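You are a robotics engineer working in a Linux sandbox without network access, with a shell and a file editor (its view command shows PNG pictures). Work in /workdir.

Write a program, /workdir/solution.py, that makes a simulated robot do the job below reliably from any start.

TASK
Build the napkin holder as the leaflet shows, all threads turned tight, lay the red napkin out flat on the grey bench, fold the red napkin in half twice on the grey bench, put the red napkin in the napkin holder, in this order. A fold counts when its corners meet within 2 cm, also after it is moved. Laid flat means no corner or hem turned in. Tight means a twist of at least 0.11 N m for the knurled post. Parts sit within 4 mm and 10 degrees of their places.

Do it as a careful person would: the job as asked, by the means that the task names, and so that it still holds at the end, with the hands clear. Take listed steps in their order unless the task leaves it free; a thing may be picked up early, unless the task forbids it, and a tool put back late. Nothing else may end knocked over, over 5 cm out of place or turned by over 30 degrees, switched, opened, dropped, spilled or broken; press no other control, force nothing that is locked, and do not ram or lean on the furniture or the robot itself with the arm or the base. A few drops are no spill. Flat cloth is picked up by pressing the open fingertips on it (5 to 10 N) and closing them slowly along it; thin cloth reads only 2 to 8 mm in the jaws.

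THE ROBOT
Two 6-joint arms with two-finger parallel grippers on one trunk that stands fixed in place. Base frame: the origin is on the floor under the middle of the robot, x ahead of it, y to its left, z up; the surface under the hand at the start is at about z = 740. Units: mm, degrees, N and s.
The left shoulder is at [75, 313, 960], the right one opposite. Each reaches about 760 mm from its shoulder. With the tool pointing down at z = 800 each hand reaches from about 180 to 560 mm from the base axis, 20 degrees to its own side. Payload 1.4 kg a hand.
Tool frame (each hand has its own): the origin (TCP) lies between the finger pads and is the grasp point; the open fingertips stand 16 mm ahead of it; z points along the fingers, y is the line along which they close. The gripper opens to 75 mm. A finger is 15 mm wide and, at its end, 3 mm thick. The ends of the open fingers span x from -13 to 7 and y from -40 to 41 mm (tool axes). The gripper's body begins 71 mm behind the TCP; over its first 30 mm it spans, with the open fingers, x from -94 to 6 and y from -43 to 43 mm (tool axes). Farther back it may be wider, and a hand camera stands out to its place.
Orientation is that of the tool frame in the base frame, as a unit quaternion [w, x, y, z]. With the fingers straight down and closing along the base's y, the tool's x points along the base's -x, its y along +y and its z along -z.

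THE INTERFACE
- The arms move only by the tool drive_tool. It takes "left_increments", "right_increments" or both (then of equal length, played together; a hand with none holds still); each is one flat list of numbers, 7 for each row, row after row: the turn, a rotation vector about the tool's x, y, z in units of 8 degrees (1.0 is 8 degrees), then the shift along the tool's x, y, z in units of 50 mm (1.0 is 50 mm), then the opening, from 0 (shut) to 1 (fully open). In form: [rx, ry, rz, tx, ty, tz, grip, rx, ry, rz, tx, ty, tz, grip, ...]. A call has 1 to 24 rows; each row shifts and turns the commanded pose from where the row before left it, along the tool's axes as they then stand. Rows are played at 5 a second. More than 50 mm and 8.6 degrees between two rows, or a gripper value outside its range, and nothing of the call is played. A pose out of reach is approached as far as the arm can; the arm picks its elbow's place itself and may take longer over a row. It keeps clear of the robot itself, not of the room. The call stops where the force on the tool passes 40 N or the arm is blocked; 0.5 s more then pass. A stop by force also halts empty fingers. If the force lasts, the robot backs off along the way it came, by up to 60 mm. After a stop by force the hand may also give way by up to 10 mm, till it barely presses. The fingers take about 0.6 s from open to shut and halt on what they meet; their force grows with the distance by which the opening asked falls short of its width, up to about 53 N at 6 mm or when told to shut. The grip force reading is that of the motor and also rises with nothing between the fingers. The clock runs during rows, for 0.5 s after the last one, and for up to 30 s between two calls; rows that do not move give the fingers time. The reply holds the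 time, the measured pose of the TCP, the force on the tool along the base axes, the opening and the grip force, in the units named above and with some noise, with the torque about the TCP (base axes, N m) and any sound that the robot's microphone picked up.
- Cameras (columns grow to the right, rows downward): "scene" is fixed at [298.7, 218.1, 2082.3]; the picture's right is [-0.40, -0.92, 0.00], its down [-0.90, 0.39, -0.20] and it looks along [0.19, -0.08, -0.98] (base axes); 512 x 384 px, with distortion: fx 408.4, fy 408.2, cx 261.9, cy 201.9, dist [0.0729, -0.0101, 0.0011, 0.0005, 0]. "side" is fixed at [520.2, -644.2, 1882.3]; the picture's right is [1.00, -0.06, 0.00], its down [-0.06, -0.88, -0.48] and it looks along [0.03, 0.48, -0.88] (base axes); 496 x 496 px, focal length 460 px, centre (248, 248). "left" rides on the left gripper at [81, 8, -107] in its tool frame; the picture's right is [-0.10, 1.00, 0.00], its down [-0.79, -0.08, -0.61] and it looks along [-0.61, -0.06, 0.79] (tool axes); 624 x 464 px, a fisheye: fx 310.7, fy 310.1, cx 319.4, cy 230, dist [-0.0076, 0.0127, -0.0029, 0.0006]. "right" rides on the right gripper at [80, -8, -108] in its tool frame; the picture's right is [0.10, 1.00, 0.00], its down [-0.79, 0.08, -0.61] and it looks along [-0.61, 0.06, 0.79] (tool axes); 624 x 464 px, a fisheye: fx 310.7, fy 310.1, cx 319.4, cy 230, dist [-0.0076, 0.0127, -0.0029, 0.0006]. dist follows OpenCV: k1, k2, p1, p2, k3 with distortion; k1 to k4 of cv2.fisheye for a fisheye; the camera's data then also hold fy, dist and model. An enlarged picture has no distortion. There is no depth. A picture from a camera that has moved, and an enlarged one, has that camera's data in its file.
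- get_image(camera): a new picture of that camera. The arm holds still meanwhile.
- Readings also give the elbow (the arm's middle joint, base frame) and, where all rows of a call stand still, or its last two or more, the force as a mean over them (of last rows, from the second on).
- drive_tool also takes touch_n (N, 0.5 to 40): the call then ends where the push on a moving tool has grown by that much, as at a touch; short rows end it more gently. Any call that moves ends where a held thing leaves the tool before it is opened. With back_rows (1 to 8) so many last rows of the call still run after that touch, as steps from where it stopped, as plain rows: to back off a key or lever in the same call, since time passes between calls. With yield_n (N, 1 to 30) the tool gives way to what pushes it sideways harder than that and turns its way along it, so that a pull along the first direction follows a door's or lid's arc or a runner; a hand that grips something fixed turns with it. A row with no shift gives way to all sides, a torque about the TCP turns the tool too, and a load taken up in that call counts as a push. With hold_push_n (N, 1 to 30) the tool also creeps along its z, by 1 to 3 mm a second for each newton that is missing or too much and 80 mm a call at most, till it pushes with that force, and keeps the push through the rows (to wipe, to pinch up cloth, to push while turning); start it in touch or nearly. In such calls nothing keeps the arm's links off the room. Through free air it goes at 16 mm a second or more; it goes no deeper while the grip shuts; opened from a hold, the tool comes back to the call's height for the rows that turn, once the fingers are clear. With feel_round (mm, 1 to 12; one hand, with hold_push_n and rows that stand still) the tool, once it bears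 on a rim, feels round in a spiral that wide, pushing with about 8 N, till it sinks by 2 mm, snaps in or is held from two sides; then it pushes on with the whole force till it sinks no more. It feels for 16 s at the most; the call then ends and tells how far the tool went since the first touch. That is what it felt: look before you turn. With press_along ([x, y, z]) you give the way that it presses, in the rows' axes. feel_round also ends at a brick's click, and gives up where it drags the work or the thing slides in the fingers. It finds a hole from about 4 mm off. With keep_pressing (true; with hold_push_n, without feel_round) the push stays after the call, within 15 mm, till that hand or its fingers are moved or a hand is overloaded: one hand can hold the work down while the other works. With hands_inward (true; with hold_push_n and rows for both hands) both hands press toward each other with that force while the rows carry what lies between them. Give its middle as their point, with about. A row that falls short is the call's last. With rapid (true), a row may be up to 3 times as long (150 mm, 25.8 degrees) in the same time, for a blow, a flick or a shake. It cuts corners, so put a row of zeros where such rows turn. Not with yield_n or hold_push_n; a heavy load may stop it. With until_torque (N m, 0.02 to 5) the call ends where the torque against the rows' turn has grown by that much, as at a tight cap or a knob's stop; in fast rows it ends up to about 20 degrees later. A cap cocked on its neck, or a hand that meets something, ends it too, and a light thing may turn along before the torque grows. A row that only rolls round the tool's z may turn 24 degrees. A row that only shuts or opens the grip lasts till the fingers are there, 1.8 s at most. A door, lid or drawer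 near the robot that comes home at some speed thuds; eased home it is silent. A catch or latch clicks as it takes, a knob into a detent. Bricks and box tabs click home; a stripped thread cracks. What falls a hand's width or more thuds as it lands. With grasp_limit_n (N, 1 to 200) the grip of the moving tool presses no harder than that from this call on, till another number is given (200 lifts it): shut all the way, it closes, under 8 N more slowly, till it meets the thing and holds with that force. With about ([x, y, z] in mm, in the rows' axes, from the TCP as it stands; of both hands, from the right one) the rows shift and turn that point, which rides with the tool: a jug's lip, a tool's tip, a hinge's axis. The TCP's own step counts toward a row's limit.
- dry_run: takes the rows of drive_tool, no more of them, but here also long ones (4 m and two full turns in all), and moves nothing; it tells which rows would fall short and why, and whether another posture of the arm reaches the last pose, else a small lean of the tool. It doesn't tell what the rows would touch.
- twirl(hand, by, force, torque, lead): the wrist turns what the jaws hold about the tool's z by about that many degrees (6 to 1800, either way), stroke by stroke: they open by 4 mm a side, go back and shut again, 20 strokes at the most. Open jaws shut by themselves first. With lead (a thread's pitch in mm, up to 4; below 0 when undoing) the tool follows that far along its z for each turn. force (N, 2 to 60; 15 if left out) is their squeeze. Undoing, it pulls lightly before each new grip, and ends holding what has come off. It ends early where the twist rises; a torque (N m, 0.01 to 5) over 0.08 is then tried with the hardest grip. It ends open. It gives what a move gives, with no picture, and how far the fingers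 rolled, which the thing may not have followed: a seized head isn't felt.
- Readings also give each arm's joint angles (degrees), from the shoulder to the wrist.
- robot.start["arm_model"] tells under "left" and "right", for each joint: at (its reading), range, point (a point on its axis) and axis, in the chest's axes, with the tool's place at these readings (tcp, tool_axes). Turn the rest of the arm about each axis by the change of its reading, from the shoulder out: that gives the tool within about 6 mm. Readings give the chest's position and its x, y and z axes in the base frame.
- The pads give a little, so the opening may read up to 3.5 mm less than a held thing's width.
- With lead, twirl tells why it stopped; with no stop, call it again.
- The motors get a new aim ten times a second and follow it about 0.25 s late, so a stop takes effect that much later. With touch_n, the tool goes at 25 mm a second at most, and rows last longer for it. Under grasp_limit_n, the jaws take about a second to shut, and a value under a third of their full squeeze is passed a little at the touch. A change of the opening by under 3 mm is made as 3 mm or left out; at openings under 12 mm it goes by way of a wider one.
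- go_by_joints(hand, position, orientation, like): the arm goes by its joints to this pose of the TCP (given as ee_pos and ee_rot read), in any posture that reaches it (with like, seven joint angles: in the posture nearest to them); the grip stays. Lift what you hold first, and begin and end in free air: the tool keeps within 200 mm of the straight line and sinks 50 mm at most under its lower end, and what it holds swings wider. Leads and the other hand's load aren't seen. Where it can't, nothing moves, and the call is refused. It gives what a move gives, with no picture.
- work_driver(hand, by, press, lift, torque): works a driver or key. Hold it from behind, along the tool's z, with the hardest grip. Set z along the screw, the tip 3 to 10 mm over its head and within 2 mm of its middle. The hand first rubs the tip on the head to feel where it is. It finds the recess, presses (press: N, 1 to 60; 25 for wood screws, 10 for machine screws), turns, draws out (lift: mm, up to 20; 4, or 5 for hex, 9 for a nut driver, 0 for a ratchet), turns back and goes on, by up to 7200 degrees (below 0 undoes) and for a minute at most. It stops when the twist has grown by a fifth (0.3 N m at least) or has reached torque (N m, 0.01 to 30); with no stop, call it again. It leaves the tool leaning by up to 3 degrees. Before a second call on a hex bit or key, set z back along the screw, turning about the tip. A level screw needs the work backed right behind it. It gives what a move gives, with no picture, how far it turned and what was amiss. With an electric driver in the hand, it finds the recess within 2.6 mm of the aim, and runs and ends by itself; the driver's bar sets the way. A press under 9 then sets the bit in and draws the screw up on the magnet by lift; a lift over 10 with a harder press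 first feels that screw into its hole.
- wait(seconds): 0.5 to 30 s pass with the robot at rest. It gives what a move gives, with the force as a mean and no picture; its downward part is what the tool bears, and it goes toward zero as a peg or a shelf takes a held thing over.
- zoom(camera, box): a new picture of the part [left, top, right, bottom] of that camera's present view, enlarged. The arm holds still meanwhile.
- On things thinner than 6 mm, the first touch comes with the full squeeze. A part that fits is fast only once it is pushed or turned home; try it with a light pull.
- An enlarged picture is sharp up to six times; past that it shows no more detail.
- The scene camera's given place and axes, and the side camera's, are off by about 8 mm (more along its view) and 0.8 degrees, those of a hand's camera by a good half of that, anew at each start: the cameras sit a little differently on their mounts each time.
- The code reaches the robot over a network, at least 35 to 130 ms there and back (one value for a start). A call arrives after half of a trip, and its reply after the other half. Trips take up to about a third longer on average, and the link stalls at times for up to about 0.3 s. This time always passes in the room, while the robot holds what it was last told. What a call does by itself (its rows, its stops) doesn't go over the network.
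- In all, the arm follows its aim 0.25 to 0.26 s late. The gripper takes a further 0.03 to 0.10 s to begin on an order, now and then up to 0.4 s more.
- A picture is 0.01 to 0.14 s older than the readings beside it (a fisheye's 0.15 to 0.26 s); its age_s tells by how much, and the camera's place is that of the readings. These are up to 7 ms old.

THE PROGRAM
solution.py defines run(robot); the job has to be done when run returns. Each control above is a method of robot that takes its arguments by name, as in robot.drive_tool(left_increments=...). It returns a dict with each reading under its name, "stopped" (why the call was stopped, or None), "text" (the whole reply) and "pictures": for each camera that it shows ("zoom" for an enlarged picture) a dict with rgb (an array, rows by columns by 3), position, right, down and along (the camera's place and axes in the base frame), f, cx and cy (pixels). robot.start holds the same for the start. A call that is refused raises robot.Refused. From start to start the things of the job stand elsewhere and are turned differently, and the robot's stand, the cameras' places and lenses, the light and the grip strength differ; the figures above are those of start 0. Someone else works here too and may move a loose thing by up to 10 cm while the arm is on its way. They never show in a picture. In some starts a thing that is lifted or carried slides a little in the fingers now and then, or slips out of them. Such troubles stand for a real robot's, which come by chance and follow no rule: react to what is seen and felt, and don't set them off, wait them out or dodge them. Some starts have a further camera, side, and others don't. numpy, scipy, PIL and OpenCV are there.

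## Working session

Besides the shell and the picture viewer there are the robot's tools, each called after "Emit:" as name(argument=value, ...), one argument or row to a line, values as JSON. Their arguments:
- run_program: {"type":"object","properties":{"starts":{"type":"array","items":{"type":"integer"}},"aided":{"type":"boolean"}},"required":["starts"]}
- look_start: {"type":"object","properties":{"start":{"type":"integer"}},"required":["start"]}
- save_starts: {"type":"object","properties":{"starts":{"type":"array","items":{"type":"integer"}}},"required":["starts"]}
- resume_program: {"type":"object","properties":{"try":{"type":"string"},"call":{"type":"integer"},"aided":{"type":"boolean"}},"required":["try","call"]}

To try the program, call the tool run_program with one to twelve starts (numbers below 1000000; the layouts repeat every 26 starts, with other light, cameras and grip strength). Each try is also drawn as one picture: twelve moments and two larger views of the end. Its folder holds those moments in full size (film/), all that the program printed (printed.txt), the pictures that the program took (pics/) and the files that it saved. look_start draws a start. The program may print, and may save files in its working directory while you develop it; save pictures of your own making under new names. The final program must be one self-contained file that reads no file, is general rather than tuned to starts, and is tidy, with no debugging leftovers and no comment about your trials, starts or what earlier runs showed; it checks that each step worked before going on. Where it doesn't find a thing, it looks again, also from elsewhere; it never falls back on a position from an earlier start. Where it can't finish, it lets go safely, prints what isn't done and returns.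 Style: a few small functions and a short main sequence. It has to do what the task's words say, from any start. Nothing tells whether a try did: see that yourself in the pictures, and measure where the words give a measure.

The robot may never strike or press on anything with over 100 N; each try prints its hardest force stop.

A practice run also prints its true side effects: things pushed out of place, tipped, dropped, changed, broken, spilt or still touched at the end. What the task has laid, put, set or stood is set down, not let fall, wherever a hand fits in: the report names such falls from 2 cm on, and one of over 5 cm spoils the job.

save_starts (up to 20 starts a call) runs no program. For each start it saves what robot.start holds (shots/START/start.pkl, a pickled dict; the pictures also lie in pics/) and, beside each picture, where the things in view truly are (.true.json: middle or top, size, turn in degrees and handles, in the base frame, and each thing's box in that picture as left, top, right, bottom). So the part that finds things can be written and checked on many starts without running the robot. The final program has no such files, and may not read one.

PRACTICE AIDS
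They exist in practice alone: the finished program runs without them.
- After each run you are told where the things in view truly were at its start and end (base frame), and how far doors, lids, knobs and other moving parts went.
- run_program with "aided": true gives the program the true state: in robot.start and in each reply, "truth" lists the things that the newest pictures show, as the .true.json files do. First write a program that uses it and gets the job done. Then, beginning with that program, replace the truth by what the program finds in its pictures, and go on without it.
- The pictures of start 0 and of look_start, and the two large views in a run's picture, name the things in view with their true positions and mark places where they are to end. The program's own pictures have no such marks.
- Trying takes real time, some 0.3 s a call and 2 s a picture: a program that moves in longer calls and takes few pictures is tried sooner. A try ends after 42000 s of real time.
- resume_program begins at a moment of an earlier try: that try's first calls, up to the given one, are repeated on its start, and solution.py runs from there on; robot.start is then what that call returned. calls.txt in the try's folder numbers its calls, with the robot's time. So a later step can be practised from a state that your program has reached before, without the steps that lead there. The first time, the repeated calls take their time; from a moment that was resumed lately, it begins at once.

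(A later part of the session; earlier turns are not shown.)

View /workdir/dev/a.png

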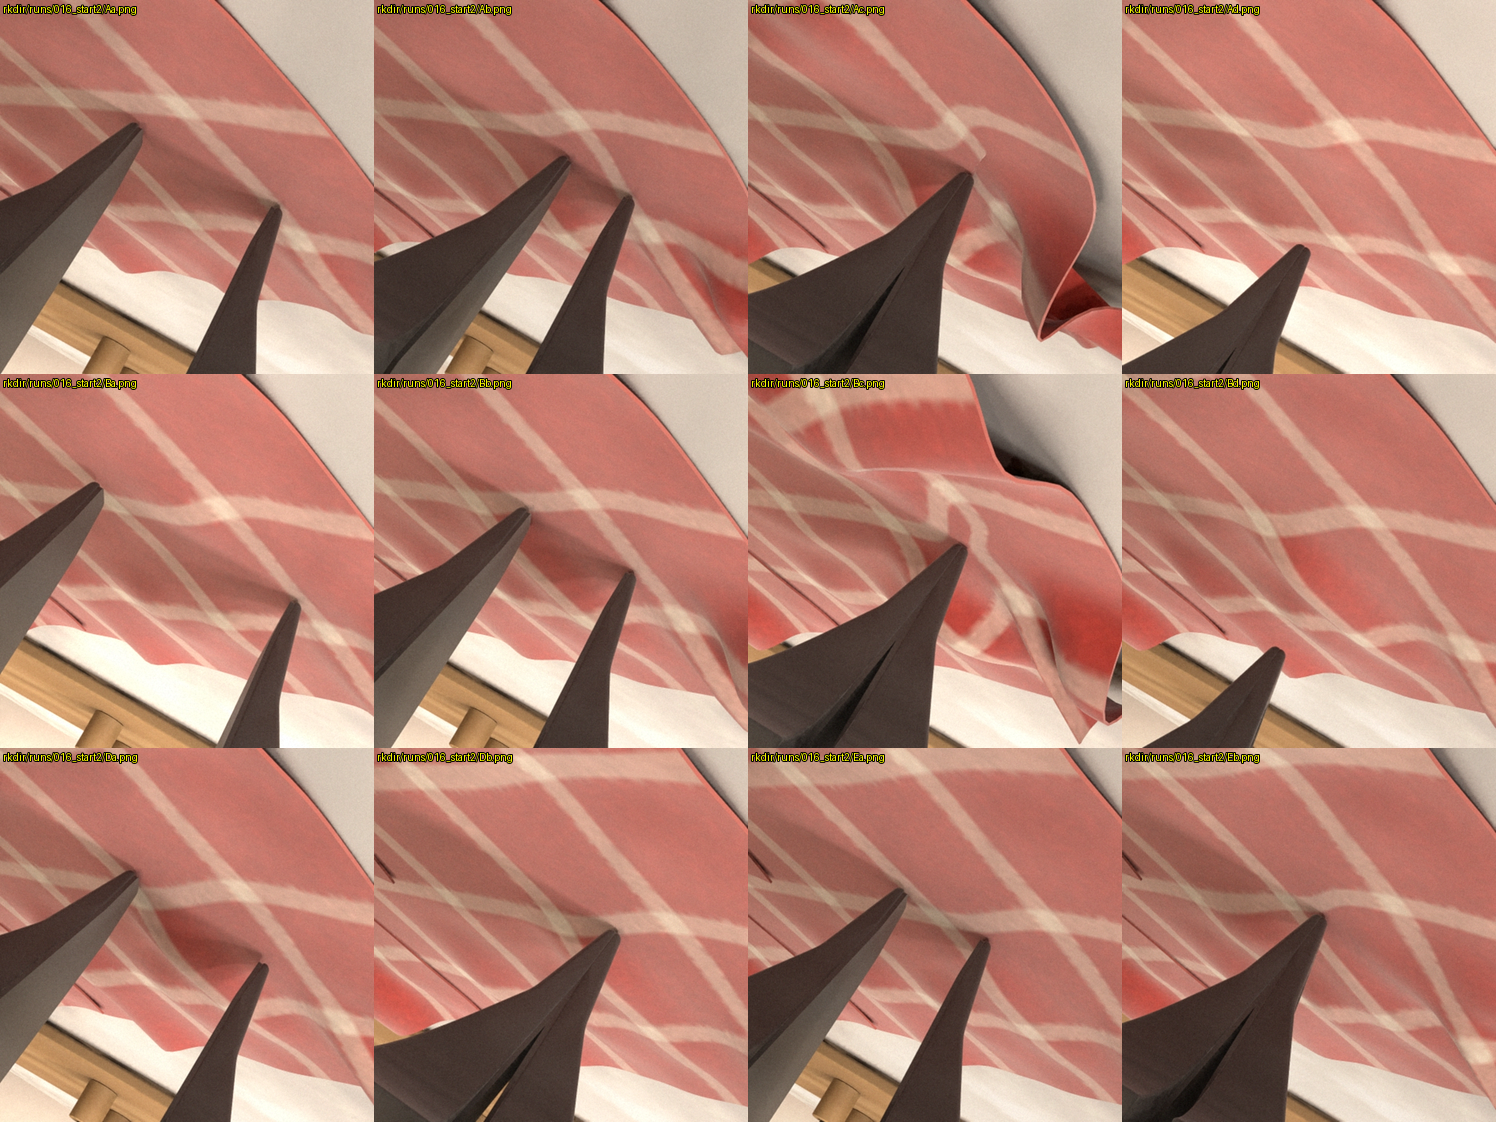

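```bash
cd /workdir && cat > tests/pinch1.py <<'E'
def trial(room, h, p, across, opening, press, step, roll=0.0, watch=None, limit=None, jig=0.0, end=0, lean=0):
    rig = room.rig
    tool = pinch_poses(h, p, across); tool = tool[np.argmin(np.abs(h.joints(tool[:2])[:, 5]))] @ shift(z=16) @ turn(X, roll) @ turn(Y, lean) @ shift(z=-16)
    def snap(n):
        if watch: keep(rig.zoom(rig.other(h).picture(), np.r_[p, 755] + box((-25, 25), (-25, 25), (-20, 20))), watch + n)
    h.go(moved(tool, 30 * Z), opening=opening); h.go(moved(tool, 6 * Z), 20); h.settle(moved(tool, 6 * Z), 1.5, 3); h.nudge(-8 * Z, 8)
    t0 = rig.reply['time']
    h.follow([h.aim] * 6, hold_push_n=press); e1 = untwist(inv(tool) @ h.pose); f1 = h.force[2]; m1 = np.array(rig.reply[h.name + '_moment']) @ tool[:3, :3]
    ws = list(np.linspace(opening, end, int(round((opening - end) / step)) + 1)[1:]) + [end] * 2; aim = h.aim
    rig.drive({h: [(aim @ shift(jig * (i % 2)), v) for i, v in enumerate(ws)]}, hold_push_n=press, **({'grasp_limit_n': limit} if limit else {})); snap('c')
    e2 = untwist(inv(tool) @ h.pose); w1 = h.width; t1 = rig.reply['time']
    h.command = h.read @ shift(z=press / ARM_STIFFNESS)
    h.nudge(55 * Z, 20); snap('d'); w2 = h.width; resync(h)
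    say(f'{watch} o{opening} p{press} r{roll} step{step} lim{limit} jig{jig} end{end} w {w1} {w2} t {t1 - t0:.1f}'); print(e1, f1, m1 * 100, e2)
    h.go(moved(tool, 8 * Z)); h.jaws(opening, grasp_limit_n=200); h.nudge(30 * Z)
@guard
def run(robot):
    room, _ = restore(robot, '015_start2', 68); rig = room.rig
    R, L = rig.right, rig.left
    p = np.array([480., 110]); across = np.array([0.97, 0.22]); t = pinch_poses(L, p, across)[:2]
    travel(room, L, moved(t[np.argmin(np.abs(L.joints(t)[:, 5]))], 60 * Z))
    look_at(room, R, np.r_[p, 750], 260, along=unit([-0.2, 0.9, -0.3]), lowest=790)
    trial(room, L, p, across, 50, 10, 50, limit=4, watch='A')
    trial(room, L, p, across, 50, 10, 3.2, jig=0.6, watch='B')
    trial(room, L, p, across, 50, 10, 4, end=3, jig=0.6, watch='C')
    trial(room, L, p, across, 50, 18, 4, jig=0.6, watch='D')
    trial(room, L, p, across, 50, 4, 4, jig=0.6, watch='E')
    trial(room, L, p, across, 50, 8, 4, jig=0.6, roll=-3, watch='F')
    trial(room, L, p, across, 75, 8, 4, jig=0.6, watch='G')
    trial(room, L, p, across, 75, 8, 75, watch='H')
    clock(room, 'end')
E
python3 build.py tests/pinch1.py
```

```text
(no output)
```

Emit:
resume_program(
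  try="015_start2",
  call=68,
)

```text
start 2: the program ran to its end; ended at 279 s after 125 calls; force stops 0; side effects: none; picture: runs/017_start2/film.png
truly, at the start (base frame, mm): napkin holder middle [501.0, -301.0, 752.0], turned -152.0 degrees; name plate middle [334.0, 392.0, 769.0], turned -69.0 degrees; wire rail middle [491.0, 491.0, 778.0], turned -69.0 degrees; knurled post middle [388.0, 492.0, 757.0], turned -115.0 degrees; wire rail middle [517.0, 426.0, 778.0], turned -69.0 degrees; knurled post middle [673.0, 387.0, 751.0], turned 4.0 degrees; red napkin middle [492.0, 147.0, 760.0], its own corners [[519.0, 202.0, 741.0], [597.0, 111.0, 741.0], [521.0, 47.0, 741.0], [347.0, 227.0, 741.0]], 24% lying open; grey bench top [648.0, 80.0, 740.0], turned -90.0 degrees; napkin holder top [501.0, -301.0, 752.0], turned -152.0 degrees; rail board middle [453.0, 439.0, 755.0], turned -69.0 degrees
truly, at the end (base frame, mm): napkin holder middle [501.0, -301.0, 752.0], turned -152.0 degrees; name plate middle [334.0, 392.0, 769.0], turned -69.0 degrees; wire rail middle [491.0, 491.0, 778.0], turned -69.0 degrees; knurled post middle [388.0, 492.0, 757.0], turned -115.0 degrees; wire rail middle [517.0, 426.0, 778.0], turned -69.0 degrees; knurled post middle [673.0, 387.0, 751.0], turned 4.0 degrees; red napkin middle [568.0, 141.0, 746.0], its own corners [[429.0, 117.0, 741.0], [670.0, -88.0, 744.0], [510.0, 174.0, 742.0], [455.0, 257.0, 743.0]], 52% lying open; grey bench top [648.0, 80.0, 740.0], turned -90.0 degrees; napkin holder top [501.0, -301.0, 752.0], turned -152.0 degrees; rail board middle [453.0, 439.0, 755.0], turned -69.0 degrees; teal t-shirt middle [882.0, 250.0, 781.0], its own corners (two of the hem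, then the upper outer ends) [[838.0, 114.0, 742.0], [863.0, 250.0, 741.0], [959.0, 164.0, 743.0], [803.0, 180.0, 741.0]], the middle of its top edge [891.0, 389.0, 749.0], 13% lying open
A o50 p10 r0.0 step50 lim4 jig0.0 end0 w 0.0 0.0 t 6.3
B o50 p10 r0.0 step3.2 limNone jig0.6 end0 w 0.0 0.0 t 7.3
C o50 p10 r0.0 step4 limNone jig0.6 end3 w 0.0 3.9 t 6.0
D o50 p18 r0.0 step4 limNone jig0.6 end0 w 1.8 1.8 t 15.1
E o50 p4 r0.0 step4 limNone jig0.6 end0 w 1.8 1.8 t 11.4
F o50 p8 r-3 step4 limNone jig0.6 end0 w 1.8 1.8 t 10.5
G o75 p8 r0.0 step4 limNone jig0.6 end0 w 7.8 7.3 t 16.5
H o75 p8 r0.0 step75 limNone jig0.0 end0 w 2.1 2.1 t 4.7
```

```bash
cd /workdir/dev; grep '^\[' ../runs/017_start2/log.txt | cut -c1-170| head -30; python3 - <<'E'
from util import *
r='/workdir/runs/017_start2/'
mont([r+n+'.png' for n in ('Ac','Bc','Cc','Cd','Dc','Dd','Ec','Ed','Fc','Gc','Hc','Hd')],'a.png',4,0.55)
E
```

```text
[-0.7  2.7  2.9 -0.2 -0.2 -0.1] 6.09 [17.   1.8 -3. ] [-1.5  2.5  4.3 -0.1 -0.2  0. ]
[-1.1  1.2  3.1 -0.2 -0.3 -0.1] 6.72 [24.6 -4.7  5. ] [-3.1  6.5  4.7 -1.  -0.  -0.4]
[-1.2  1.   2.7 -0.2  0.1 -0.2] 6.36 [22.  -2.2  2. ] [-2.9  7.9  4.2 -1.6  0.3 -0.1]
[-2.5  2.1  3.9 -0.  -0.5  0. ] 8.94 [35.6 -3.2  1. ] [-4.8  4.1  6.7 -0.4  0.5 -0.6]
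[-1.4  3.1  1.7 -0.3 -0.6 -0.5] 3.81 [12.6 -1.2 -2. ] [-1.8  3.8  3.2 -0.6 -0.3 -0.3]
[-1.6  2.5  1.5 -0.2 -0.1 -0.4] 5.79 [24.7 -0.5 -0. ] [-4.1  7.6  4.3 -1.   0.1 -0.2]
[-0.3  0.8  2.3  0.2  0.2 -0.1] 5.35 [20.7 -5.5  1. ] [-1.5  3.5  4.2 -0.4  0.4 -0.4]
[-0.6  0.6  3.5  0.1 -0.2  0.1] 5.25 [ 5.5 -1.8  5. ] [-4.4 10.   4.2 -1.8 -0.6 -0.1]
```

View /workdir/dev/a.png

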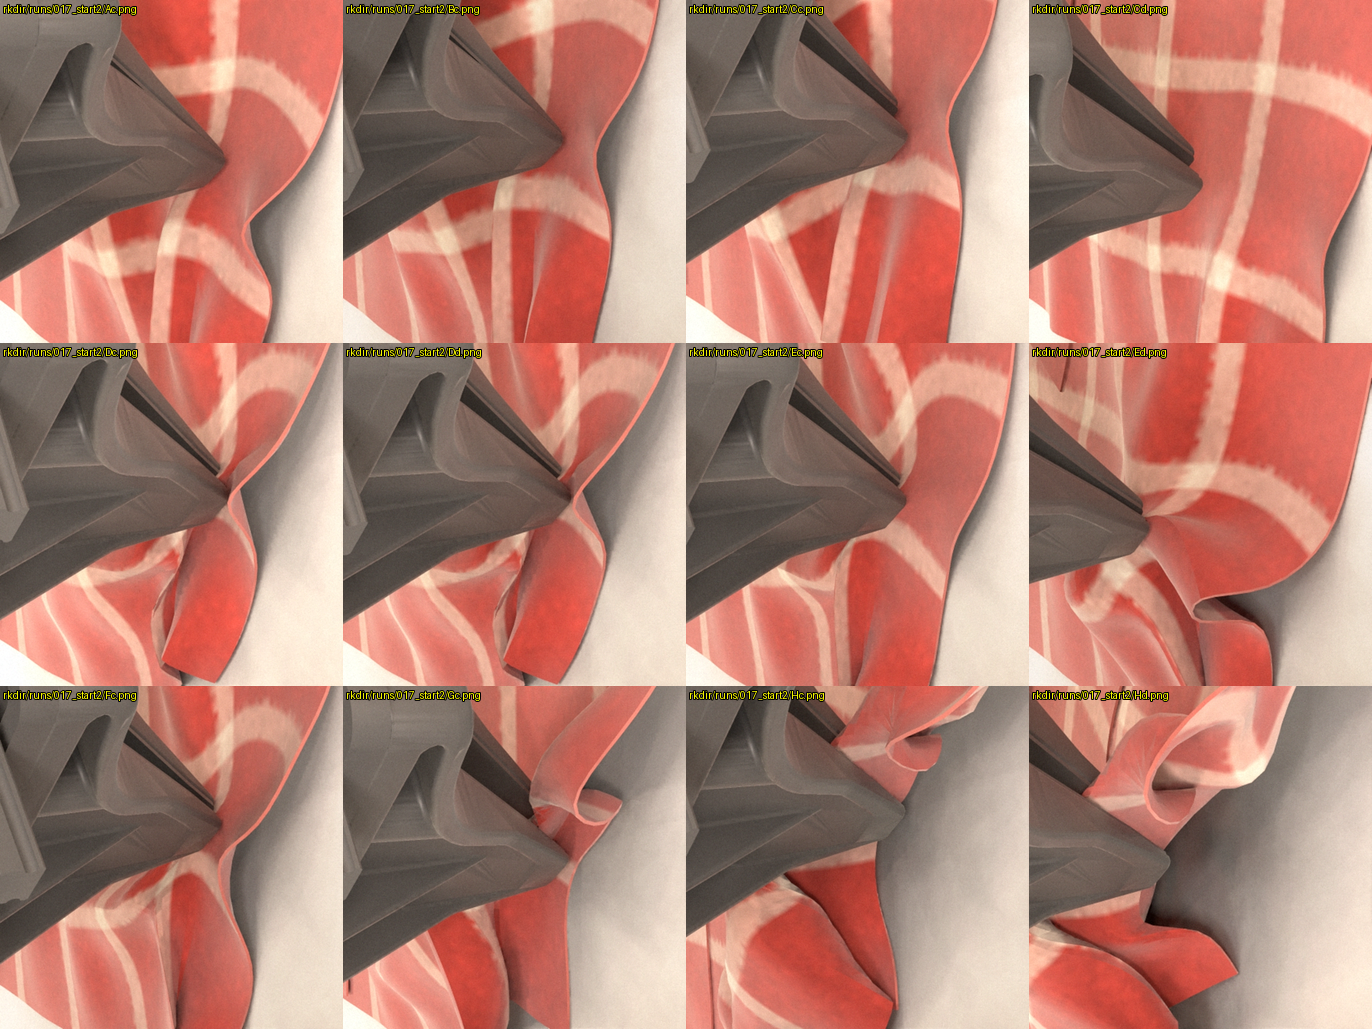

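```bash
cd /workdir; ls; wc -l src/*.py dev/*.py; ls tests runs
```

```text
build.py
cache
dev
pics
runs
shots
solution.py
src
start0
tests
   216 src/a_geometry.py
   160 src/a_vision.py
    59 src/a_zshapes.py
   175 src/b_robot.py
   147 src/c_plan.py
   181 src/d_survey.py
    57 src/g_cloth.py
   131 src/h_handling.py
     9 dev/c2.py
     7 dev/c3.py
    16 dev/coarse.py
    93 dev/devtail.py
    12 dev/drift.py
    12 dev/f2.py
    31 dev/fingers.py
    17 dev/h2.py
    21 dev/h3.py
    26 dev/holder.py
    17 dev/kin0.py
    36 dev/kin1.py
  1126 dev/lib.py
    16 dev/mont.py
     8 dev/show.py
     7 dev/size.py
     4 dev/t1.py
    74 dev/util.py
    13 dev/vc.py
    12 dev/when.py
     4 dev/zoomcheck.py
  2687 total
runs:
003_start0
004_start0
005_start1
005_start12
005_start7
006_start1
006_start7
007_start0
007_start18
007_start21
008_start0
009_start0
010_start0
011_start0
012_start0
012_start13
012_start2
012_start9
013_start0
013_start13
013_start2
014_start2
015_start2
016_start2
017_start2

tests:
air1.py
calib.py
close.py
cloth0.py
cloth1.py
cloth2.py
cloth3.py
hang.py
pinch1.py
survey.py
```

```bash
cd /workdir; cat src/a_geometry.py src/b_robot.py
```

```text
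"""Build the napkin holder, spread the red napkin, fold it twice and lay it in the holder."""
import itertools

import cv2
import numpy as np
from scipy import ndimage
from scipy.optimize import least_squares
from scipy.spatial.transform import Rotation

# ---------------------------------------------------------------- geometry
# Poses are 4 x 4 matrices in the base frame; lengths are in mm, angles in degrees.

BENCH_Z = 740.0
X, Y, Z = np.eye(3)
DOWN = np.diag([-1.0, 1.0, -1.0, 1.0])


class Failed(Exception):
    """A step did not work."""


def unit(v):
    v = np.asarray(v, float)
    return v / np.maximum(np.linalg.norm(v, axis=-1, keepdims=True), 1e-9)


def norm(v):
    return np.linalg.norm(v, axis=-1)


def wrap(degrees):
    return (degrees + 180.0) % 360.0 - 180.0


def heading(v):
    return float(np.degrees(np.arctan2(v[1], v[0])))


def pose(position=(0, 0, 0), rotation=None):
    out = np.eye(4)
    out[:3, 3] = position
    if rotation is not None:
        out[:3, :3] = rotation[:3, :3]
    return out


def shift(x=0.0, y=0.0, z=0.0):
    return pose((x, y, z))


def turn(axis, degrees):
    return pose(rotation=cv2.Rodrigues(np.radians(degrees) * unit(axis))[0])


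def twist(v):
    """The pose for a shift (first three) and a rotation vector (last three)."""
    return pose(v[:3], cv2.Rodrigues(np.radians(np.asarray(v[3:6], float)))[0])


def untwist(t):
    return np.r_[t[:3, 3], Rotation.from_matrix(t[:3, :3]).as_rotvec(degrees=True)]


def inv(t):
    return pose(-t[:3, :3].T @ t[:3, 3], t[:3, :3].T)


def carry(t, points):
    return np.asarray(points, float) @ t[:3, :3].T + t[:3, 3]


def at(t):
    return t[:3, 3].copy()


def moved(t, by):
    return pose(at(t) + by, t)


def blend(a, b, share):
    step = untwist(inv(a) @ b)
    return a @ twist(step * share)


def apart(a, b):
    """Distance and angle between two poses."""
    step = untwist(inv(a) @ b)
    return norm(step[:3]), norm(step[3:])


def flat_pose(x, y, yaw, z=BENCH_Z):
    return shift(x, y, z) @ turn(Z, yaw)


def frame(position, z_axis, y_hint):
    z_axis = unit(z_axis)
    x_axis = unit(np.cross(y_hint, z_axis))
    return pose(position, np.c_[x_axis, np.cross(z_axis, x_axis), z_axis])


# ---------------------------------------------------------------- arm kinematics
# Joint angles are those of the right arm; the left arm is its mirror image.

JOINT_LOW = np.array([-148.0, -88, 2, -88, 2, -118])
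JOINT_HIGH = np.array([173.0, 118, 175, 88, 178, 118])
UPPER_ARM, FOREARM, FOREARM_CRANK = 264.0, 252.24, 13.76
WRIST_DROP, WRIST_IN_TOOL = 74.0, np.array([-44.0, 0.0, -166.3])


def shoulder(side):
    return np.array([60.0, 300.0 * side, 960.0])


def arm_frames(side, q):
    """Poses of the shoulder, elbow, wrist and tool; side is 1 for left and -1 for right."""
    upper = pose(shoulder(side)) @ turn(Z, -side * q[0]) @ shift(20) @ turn(Y, q[1])
    fore = upper @ shift(z=UPPER_ARM) @ turn(Y, q[2] - 90)
    wrist = fore @ shift(245, 0, 60) @ turn(Y, q[3] - 90)
    hand = wrist @ shift(z=-WRIST_DROP) @ turn(X, side * (q[4] - 90)) @ turn(Z, side * q[5])
    return upper, fore, wrist, hand @ DOWN @ pose(-WRIST_IN_TOOL)


def forward(side, q):
    return arm_frames(side, q)[-1]


def inverse(side, tools):
    """Joint angles for one or many tool poses; the elbow bends backward where out of reach."""
    rot = tools[..., :3, :3]
    w = tools[..., :3, 3] + rot @ WRIST_IN_TOOL - shoulder(side)
    swing = np.arctan2(w[..., 1], w[..., 0])
    c, s = np.cos(swing)[..., None], np.sin(swing)[..., None]
    rot = rot @ DOWN[:3, :3]
    row0, row1 = c * rot[..., 0, :] + s * rot[..., 1, :], c * rot[..., 1, :] - s * rot[..., 0, :]
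    pitch = np.arctan2(row0[..., 2], rot[..., 2, 2])
    lean = np.arcsin(np.clip(-row1[..., 2], -1, 1))
    roll = np.arctan2(row1[..., 0], row1[..., 1])
    r = np.hypot(w[..., 0], w[..., 1]) - 20 + WRIST_DROP * np.sin(pitch)
    z = w[..., 2] + WRIST_DROP * np.cos(pitch)
    d2 = r * r + z * z
    cosine = (d2 - UPPER_ARM ** 2 - FOREARM ** 2) / (2 * UPPER_ARM * FOREARM)
    elbow = np.sign(1 - cosine) * np.arccos(np.clip(1 - np.abs(1 - cosine), -1, 1))
    lift = np.arctan2(r, z) - np.arctan2(FOREARM * np.sin(elbow), UPPER_ARM + FOREARM * np.cos(elbow))
    q = np.degrees(np.stack([-side * swing, lift, elbow, pitch - lift - elbow, side * lean, side * roll], -1))
    return q + [0, 0, FOREARM_CRANK, 180 - FOREARM_CRANK, 90, 0]


def joint_slack(q):
    """Degrees left to the nearest joint stop, with 3 mm of spare reach counted as one; negative where out of reach."""
    room = np.minimum(q - JOINT_LOW, JOINT_HIGH - q)
    bend = np.radians(q[..., 2] - FOREARM_CRANK)
    room[..., 2] = np.minimum(JOINT_HIGH[2] - q[..., 2], np.sign(bend) * (UPPER_ARM + FOREARM) * (1 - np.cos(bend / 2)) / 3)
    return room.min(-1)


# ---------------------------------------------------------------- pictures

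class View:
    """A picture with its camera; the camera's axes are right, down and along."""

    def __init__(self, data):
        self.rgb = np.ascontiguousarray(data["rgb"])
        axes = np.c_[data["right"], data["down"], data["along"]]
        self.pose = pose(data["position"], Rotation.from_matrix(axes).as_matrix())
        self.focal = np.array([data["f"], data.get("fy", data["f"])])
        self.centre = np.array([data["cx"], data["cy"]]) - 0.5
        self.dist = np.asarray(data.get("dist", np.zeros(5)), float)
        self.fisheye = data.get("model") == "fisheye"
        self.size = np.array(self.rgb.shape[1::-1])
        self.tones = {}
        self.hand = self.tool = self.width = None

    def project(self, points):
        return self.pixels(carry(inv(self.pose), points))

    def pixels(self, p):
        """Pixels of points given in the camera's own frame."""
        k = self.dist
        if self.fisheye:
            r = np.maximum(norm(p[..., :2]), 1e-9)
            a = np.arctan2(r, p[..., 2])
            flat = p[..., :2] * (a * np.polyval([k[3], k[2], k[1], k[0], 1], a * a) / r)[..., None]
        else:
            flat = np.clip(p[..., :2] / np.maximum(p[..., 2:], 1e-3), -2, 2)
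            x, y = flat[..., 0], flat[..., 1]
            r2 = x * x + y * y
            skew = np.stack([2 * k[2] * x * y + k[3] * (r2 + 2 * x * x), k[2] * (r2 + 2 * y * y) + 2 * k[3] * x * y], -1)
            flat = flat * np.polyval([k[4], k[1], k[0], 1], r2)[..., None] + skew
        return flat * self.focal + self.centre

    def rays(self, pixels):
        pixels = np.asarray(pixels, float)
        flat = (pixels - self.centre) / self.focal
        k = self.dist
        if self.fisheye:
            r = np.maximum(norm(flat), 1e-9)
            a = r
            for _ in range(5):
                a = r / np.polyval([k[3], k[2], k[1], k[0], 1], a * a)
            local = np.concatenate([flat * (np.sin(a) / r)[..., None], np.cos(a)[..., None]], -1)
        else:
            flat = cv2.undistortPoints(flat.reshape(-1, 1, 2), np.eye(3), k).reshape(flat.shape)
            local = unit(np.concatenate([flat, np.ones_like(flat[..., :1])], -1))
        return local @ self.pose[:3, :3].T

    def on_level(self, pixels, z):
        rays = self.rays(pixels)
        return at(self.pose) + rays * ((z - self.pose[2, 3]) / rays[..., 2:])

    def inside(self, pixels, margin=2):
        return np.all((pixels >= margin) & (pixels <= self.size - 1 - margin), -1)


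def sample(image, pixels):
    """Picture values at fractional pixels, given as rows by columns by 2."""
    return cv2.remap(image, np.asarray(pixels, np.float32), None, cv2.INTER_LINEAR)


# ---------------------------------------------------------------- moving the arms

JAW_SPAN = 75.0


class Hand:
    """One arm. Poses are true ones: the motors' readings corrected by `offsets` and `base`."""

    def __init__(self, rig, name, side):
        self.rig, self.name, self.side = rig, name, side
        self.offsets, self.base = np.zeros(6), np.zeros(3)
        self.update(rig.robot.start)
        self.command = self.read.copy()
        self.opening = self.width
        self.mount = inv(self.read) @ View(rig.robot.start["pictures"][name]).pose
        self.part = self.grasp = None

    def update(self, reply):
        w, x, y, z = reply[self.name + "_ee_rot"]
        self.read = pose(reply[self.name + "_ee_pos"], Rotation.from_quat([x, y, z, w]).as_matrix())
        self.width = reply[self.name + "_grip_width"]
        self.force = np.array(reply.get(self.name + "_mean force", reply[self.name + "_wrist_force"]))

    def true(self, read):
        q = inverse(self.side, read)
        return moved(forward(self.side, q + self.offsets) @ inv(forward(self.side, q)) @ read, self.base)

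    def motors(self, tool):
        """What the motors read at a true pose."""
        q = self.joints(tool)
        return forward(self.side, q) @ inv(forward(self.side, q + self.offsets)) @ moved(tool, -self.base)

    def joints(self, tools):
        """Motor angles for one or many true poses."""
        tools = np.array(tools)
        tools[..., :3, 3] -= self.base
        return inverse(self.side, tools) - self.offsets

    def slack(self, tools):
        return joint_slack(self.joints(tools))

    @property
    def pose(self):
        return self.true(self.read)

    @property
    def aim(self):
        return self.true(self.command)

    def line(self, goal, step=45.0, start=None):
        """Poses along the straight way to the goal."""
        start = self.aim if start is None else start
        length, angle = apart(start, goal)
        count = int(max(1, np.ceil(length / step), np.ceil(angle / 7.5)))
        return [blend(start, goal, (i + 1) / count) for i in range(count)]

    def arc(self, goal, start=None):
        """Poses along the way on which all joints turn evenly."""
        start = self.aim if start is None else start
        q0, q1 = self.joints(start), self.joints(goal)
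        count = max(2, int(np.abs(q1 - q0).max() / 7))
        while True:
            path = [moved(forward(self.side, q + self.offsets), self.base) for q in np.linspace(q0, q1, count + 1)]
            steps = np.array([apart(a, b) for a, b in zip(path, path[1:])]).max(0) / [45, 7.5]
            if steps.max() <= 1:
                return path[1:]
            count = max(count + 1, int(count * steps.max()))

    def rows(self, path):
        """Turn (pose, opening) pairs into increments, and advance the commanded pose."""
        out = []
        for goal, opening in path:
            if self.slack(goal) < -8:
                raise Failed(f"the {self.name} hand cannot reach {at(goal).round()}")
            command = self.motors(goal)
            step = untwist(inv(self.command) @ command)
            out += [*(step[3:] / 8), *(step[:3] / 50), np.clip(opening / JAW_SPAN, 0, 1)]
            self.command, self.opening = command, opening
        return [float(v) for v in out]

    def follow(self, poses, opening=None, **options):
        opening = self.opening if opening is None else opening
        return self.rig.drive({self: [(p, opening) for p in poses]}, **options)

    def go(self, goal, step=45.0, opening=None, **options):
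        return self.follow(self.line(goal, step), opening, **options)

    def nudge(self, by, step=45.0, **options):
        return self.go(moved(self.aim, by), step, **options)

    def jaws(self, opening, **options):
        """Set the opening and give the fingers time."""
        self.follow([self.aim] * 2, opening, **options)
        return self.width

    def settle(self, goal, within=1.0, tries=5):
        return self.rig.settle({self: goal}, within, tries)

    def corrected(self, goal, gain=0.8):
        """The aim that should bring the soft joints from where they rest to the goal."""
        q = self.joints(self.aim) + gain * (self.joints(goal) - self.joints(self.pose))
        aim = moved(forward(self.side, q + self.offsets), self.base) if joint_slack(q) > 0 else goal
        return aim if apart(aim, goal)[0] < 18 else goal

    def picture(self):
        return self.mounted(self.rig.picture(self.name))

    def mounted(self, view):
        view.hand, view.tool, view.width = self, self.pose, self.width
        view.pose = view.tool @ self.mount
        return view


class Rig:
    """The robot with both hands and its cameras."""

    def __init__(self, robot):
        self.robot = robot
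        self.left, self.right = Hand(self, "left", 1), Hand(self, "right", -1)
        self.hands = (self.left, self.right)
        self.scene_pose = View(robot.start["pictures"]["scene"]).pose

    def other(self, hand):
        return self.left if hand is self.right else self.right

    def update(self, reply):
        for hand in self.hands:
            hand.update(reply)
        self.reply = reply
        return reply

    def drive(self, paths, **options):
        """Play (pose, opening) pairs for one or both hands; returns why they were cut short, if they were."""
        count = max(len(path) for path in paths.values())
        paths = {hand: path + path[-1:] * (count - len(path)) for hand, path in paths.items()}
        for first in range(0, count, 24):
            rows = {hand.name + "_increments": hand.rows(path[first:first + 24]) for hand, path in paths.items()}
            reply = self.update(self.robot.drive_tool(**rows, **options))
            short = [hand for hand in paths if hand.name + " hand out of reach" in reply["text"]]
            for hand in paths if reply["stopped"] else short:
                hand.command = hand.read.copy()
            if reply["stopped"] or short:
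                return reply["stopped"] or "out of reach"
        return None

    def settle(self, goals, within=1.0, tries=5):
        """Correct the aims till the hands rest at their goals."""
        for _ in range(tries):
            off = {hand: goal for hand, goal in goals.items()
                   if np.any(np.array(apart(hand.pose, goal)) > [within, 0.5 * within])}
            if not off:
                break
            self.drive({hand: [(p, hand.opening) for p in hand.line(hand.corrected(goal))] for hand, goal in off.items()})

    def picture(self, camera):
        return View(self.robot.get_image(camera=camera)["pictures"][camera])

    def overview(self):
        view = self.picture("scene")
        view.pose = self.scene_pose
        return view

    def zoom(self, view, points, least=80):
        """An enlarged picture of the part of a view that holds the points."""
        pixels = np.clip(view.project(points), 0, view.size)
        half = np.maximum(np.ptp(pixels, axis=0) / 2 + 6, least / 2 * view.size / view.size.max())
        half = np.minimum(half, view.size / 2)
        middle = np.clip((pixels.min(0) + pixels.max(0)) / 2, half, view.size - half)
        corners = [int(round(v)) for v in np.r_[middle - half, middle + half]]
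        camera = view.hand.name if view.hand else "scene"
        near = View(self.robot.zoom(camera=camera, box=corners)["pictures"]["zoom"])
        near.pose, near.hand, near.tool, near.width = view.pose, view.hand, view.tool, view.width
        return near
```

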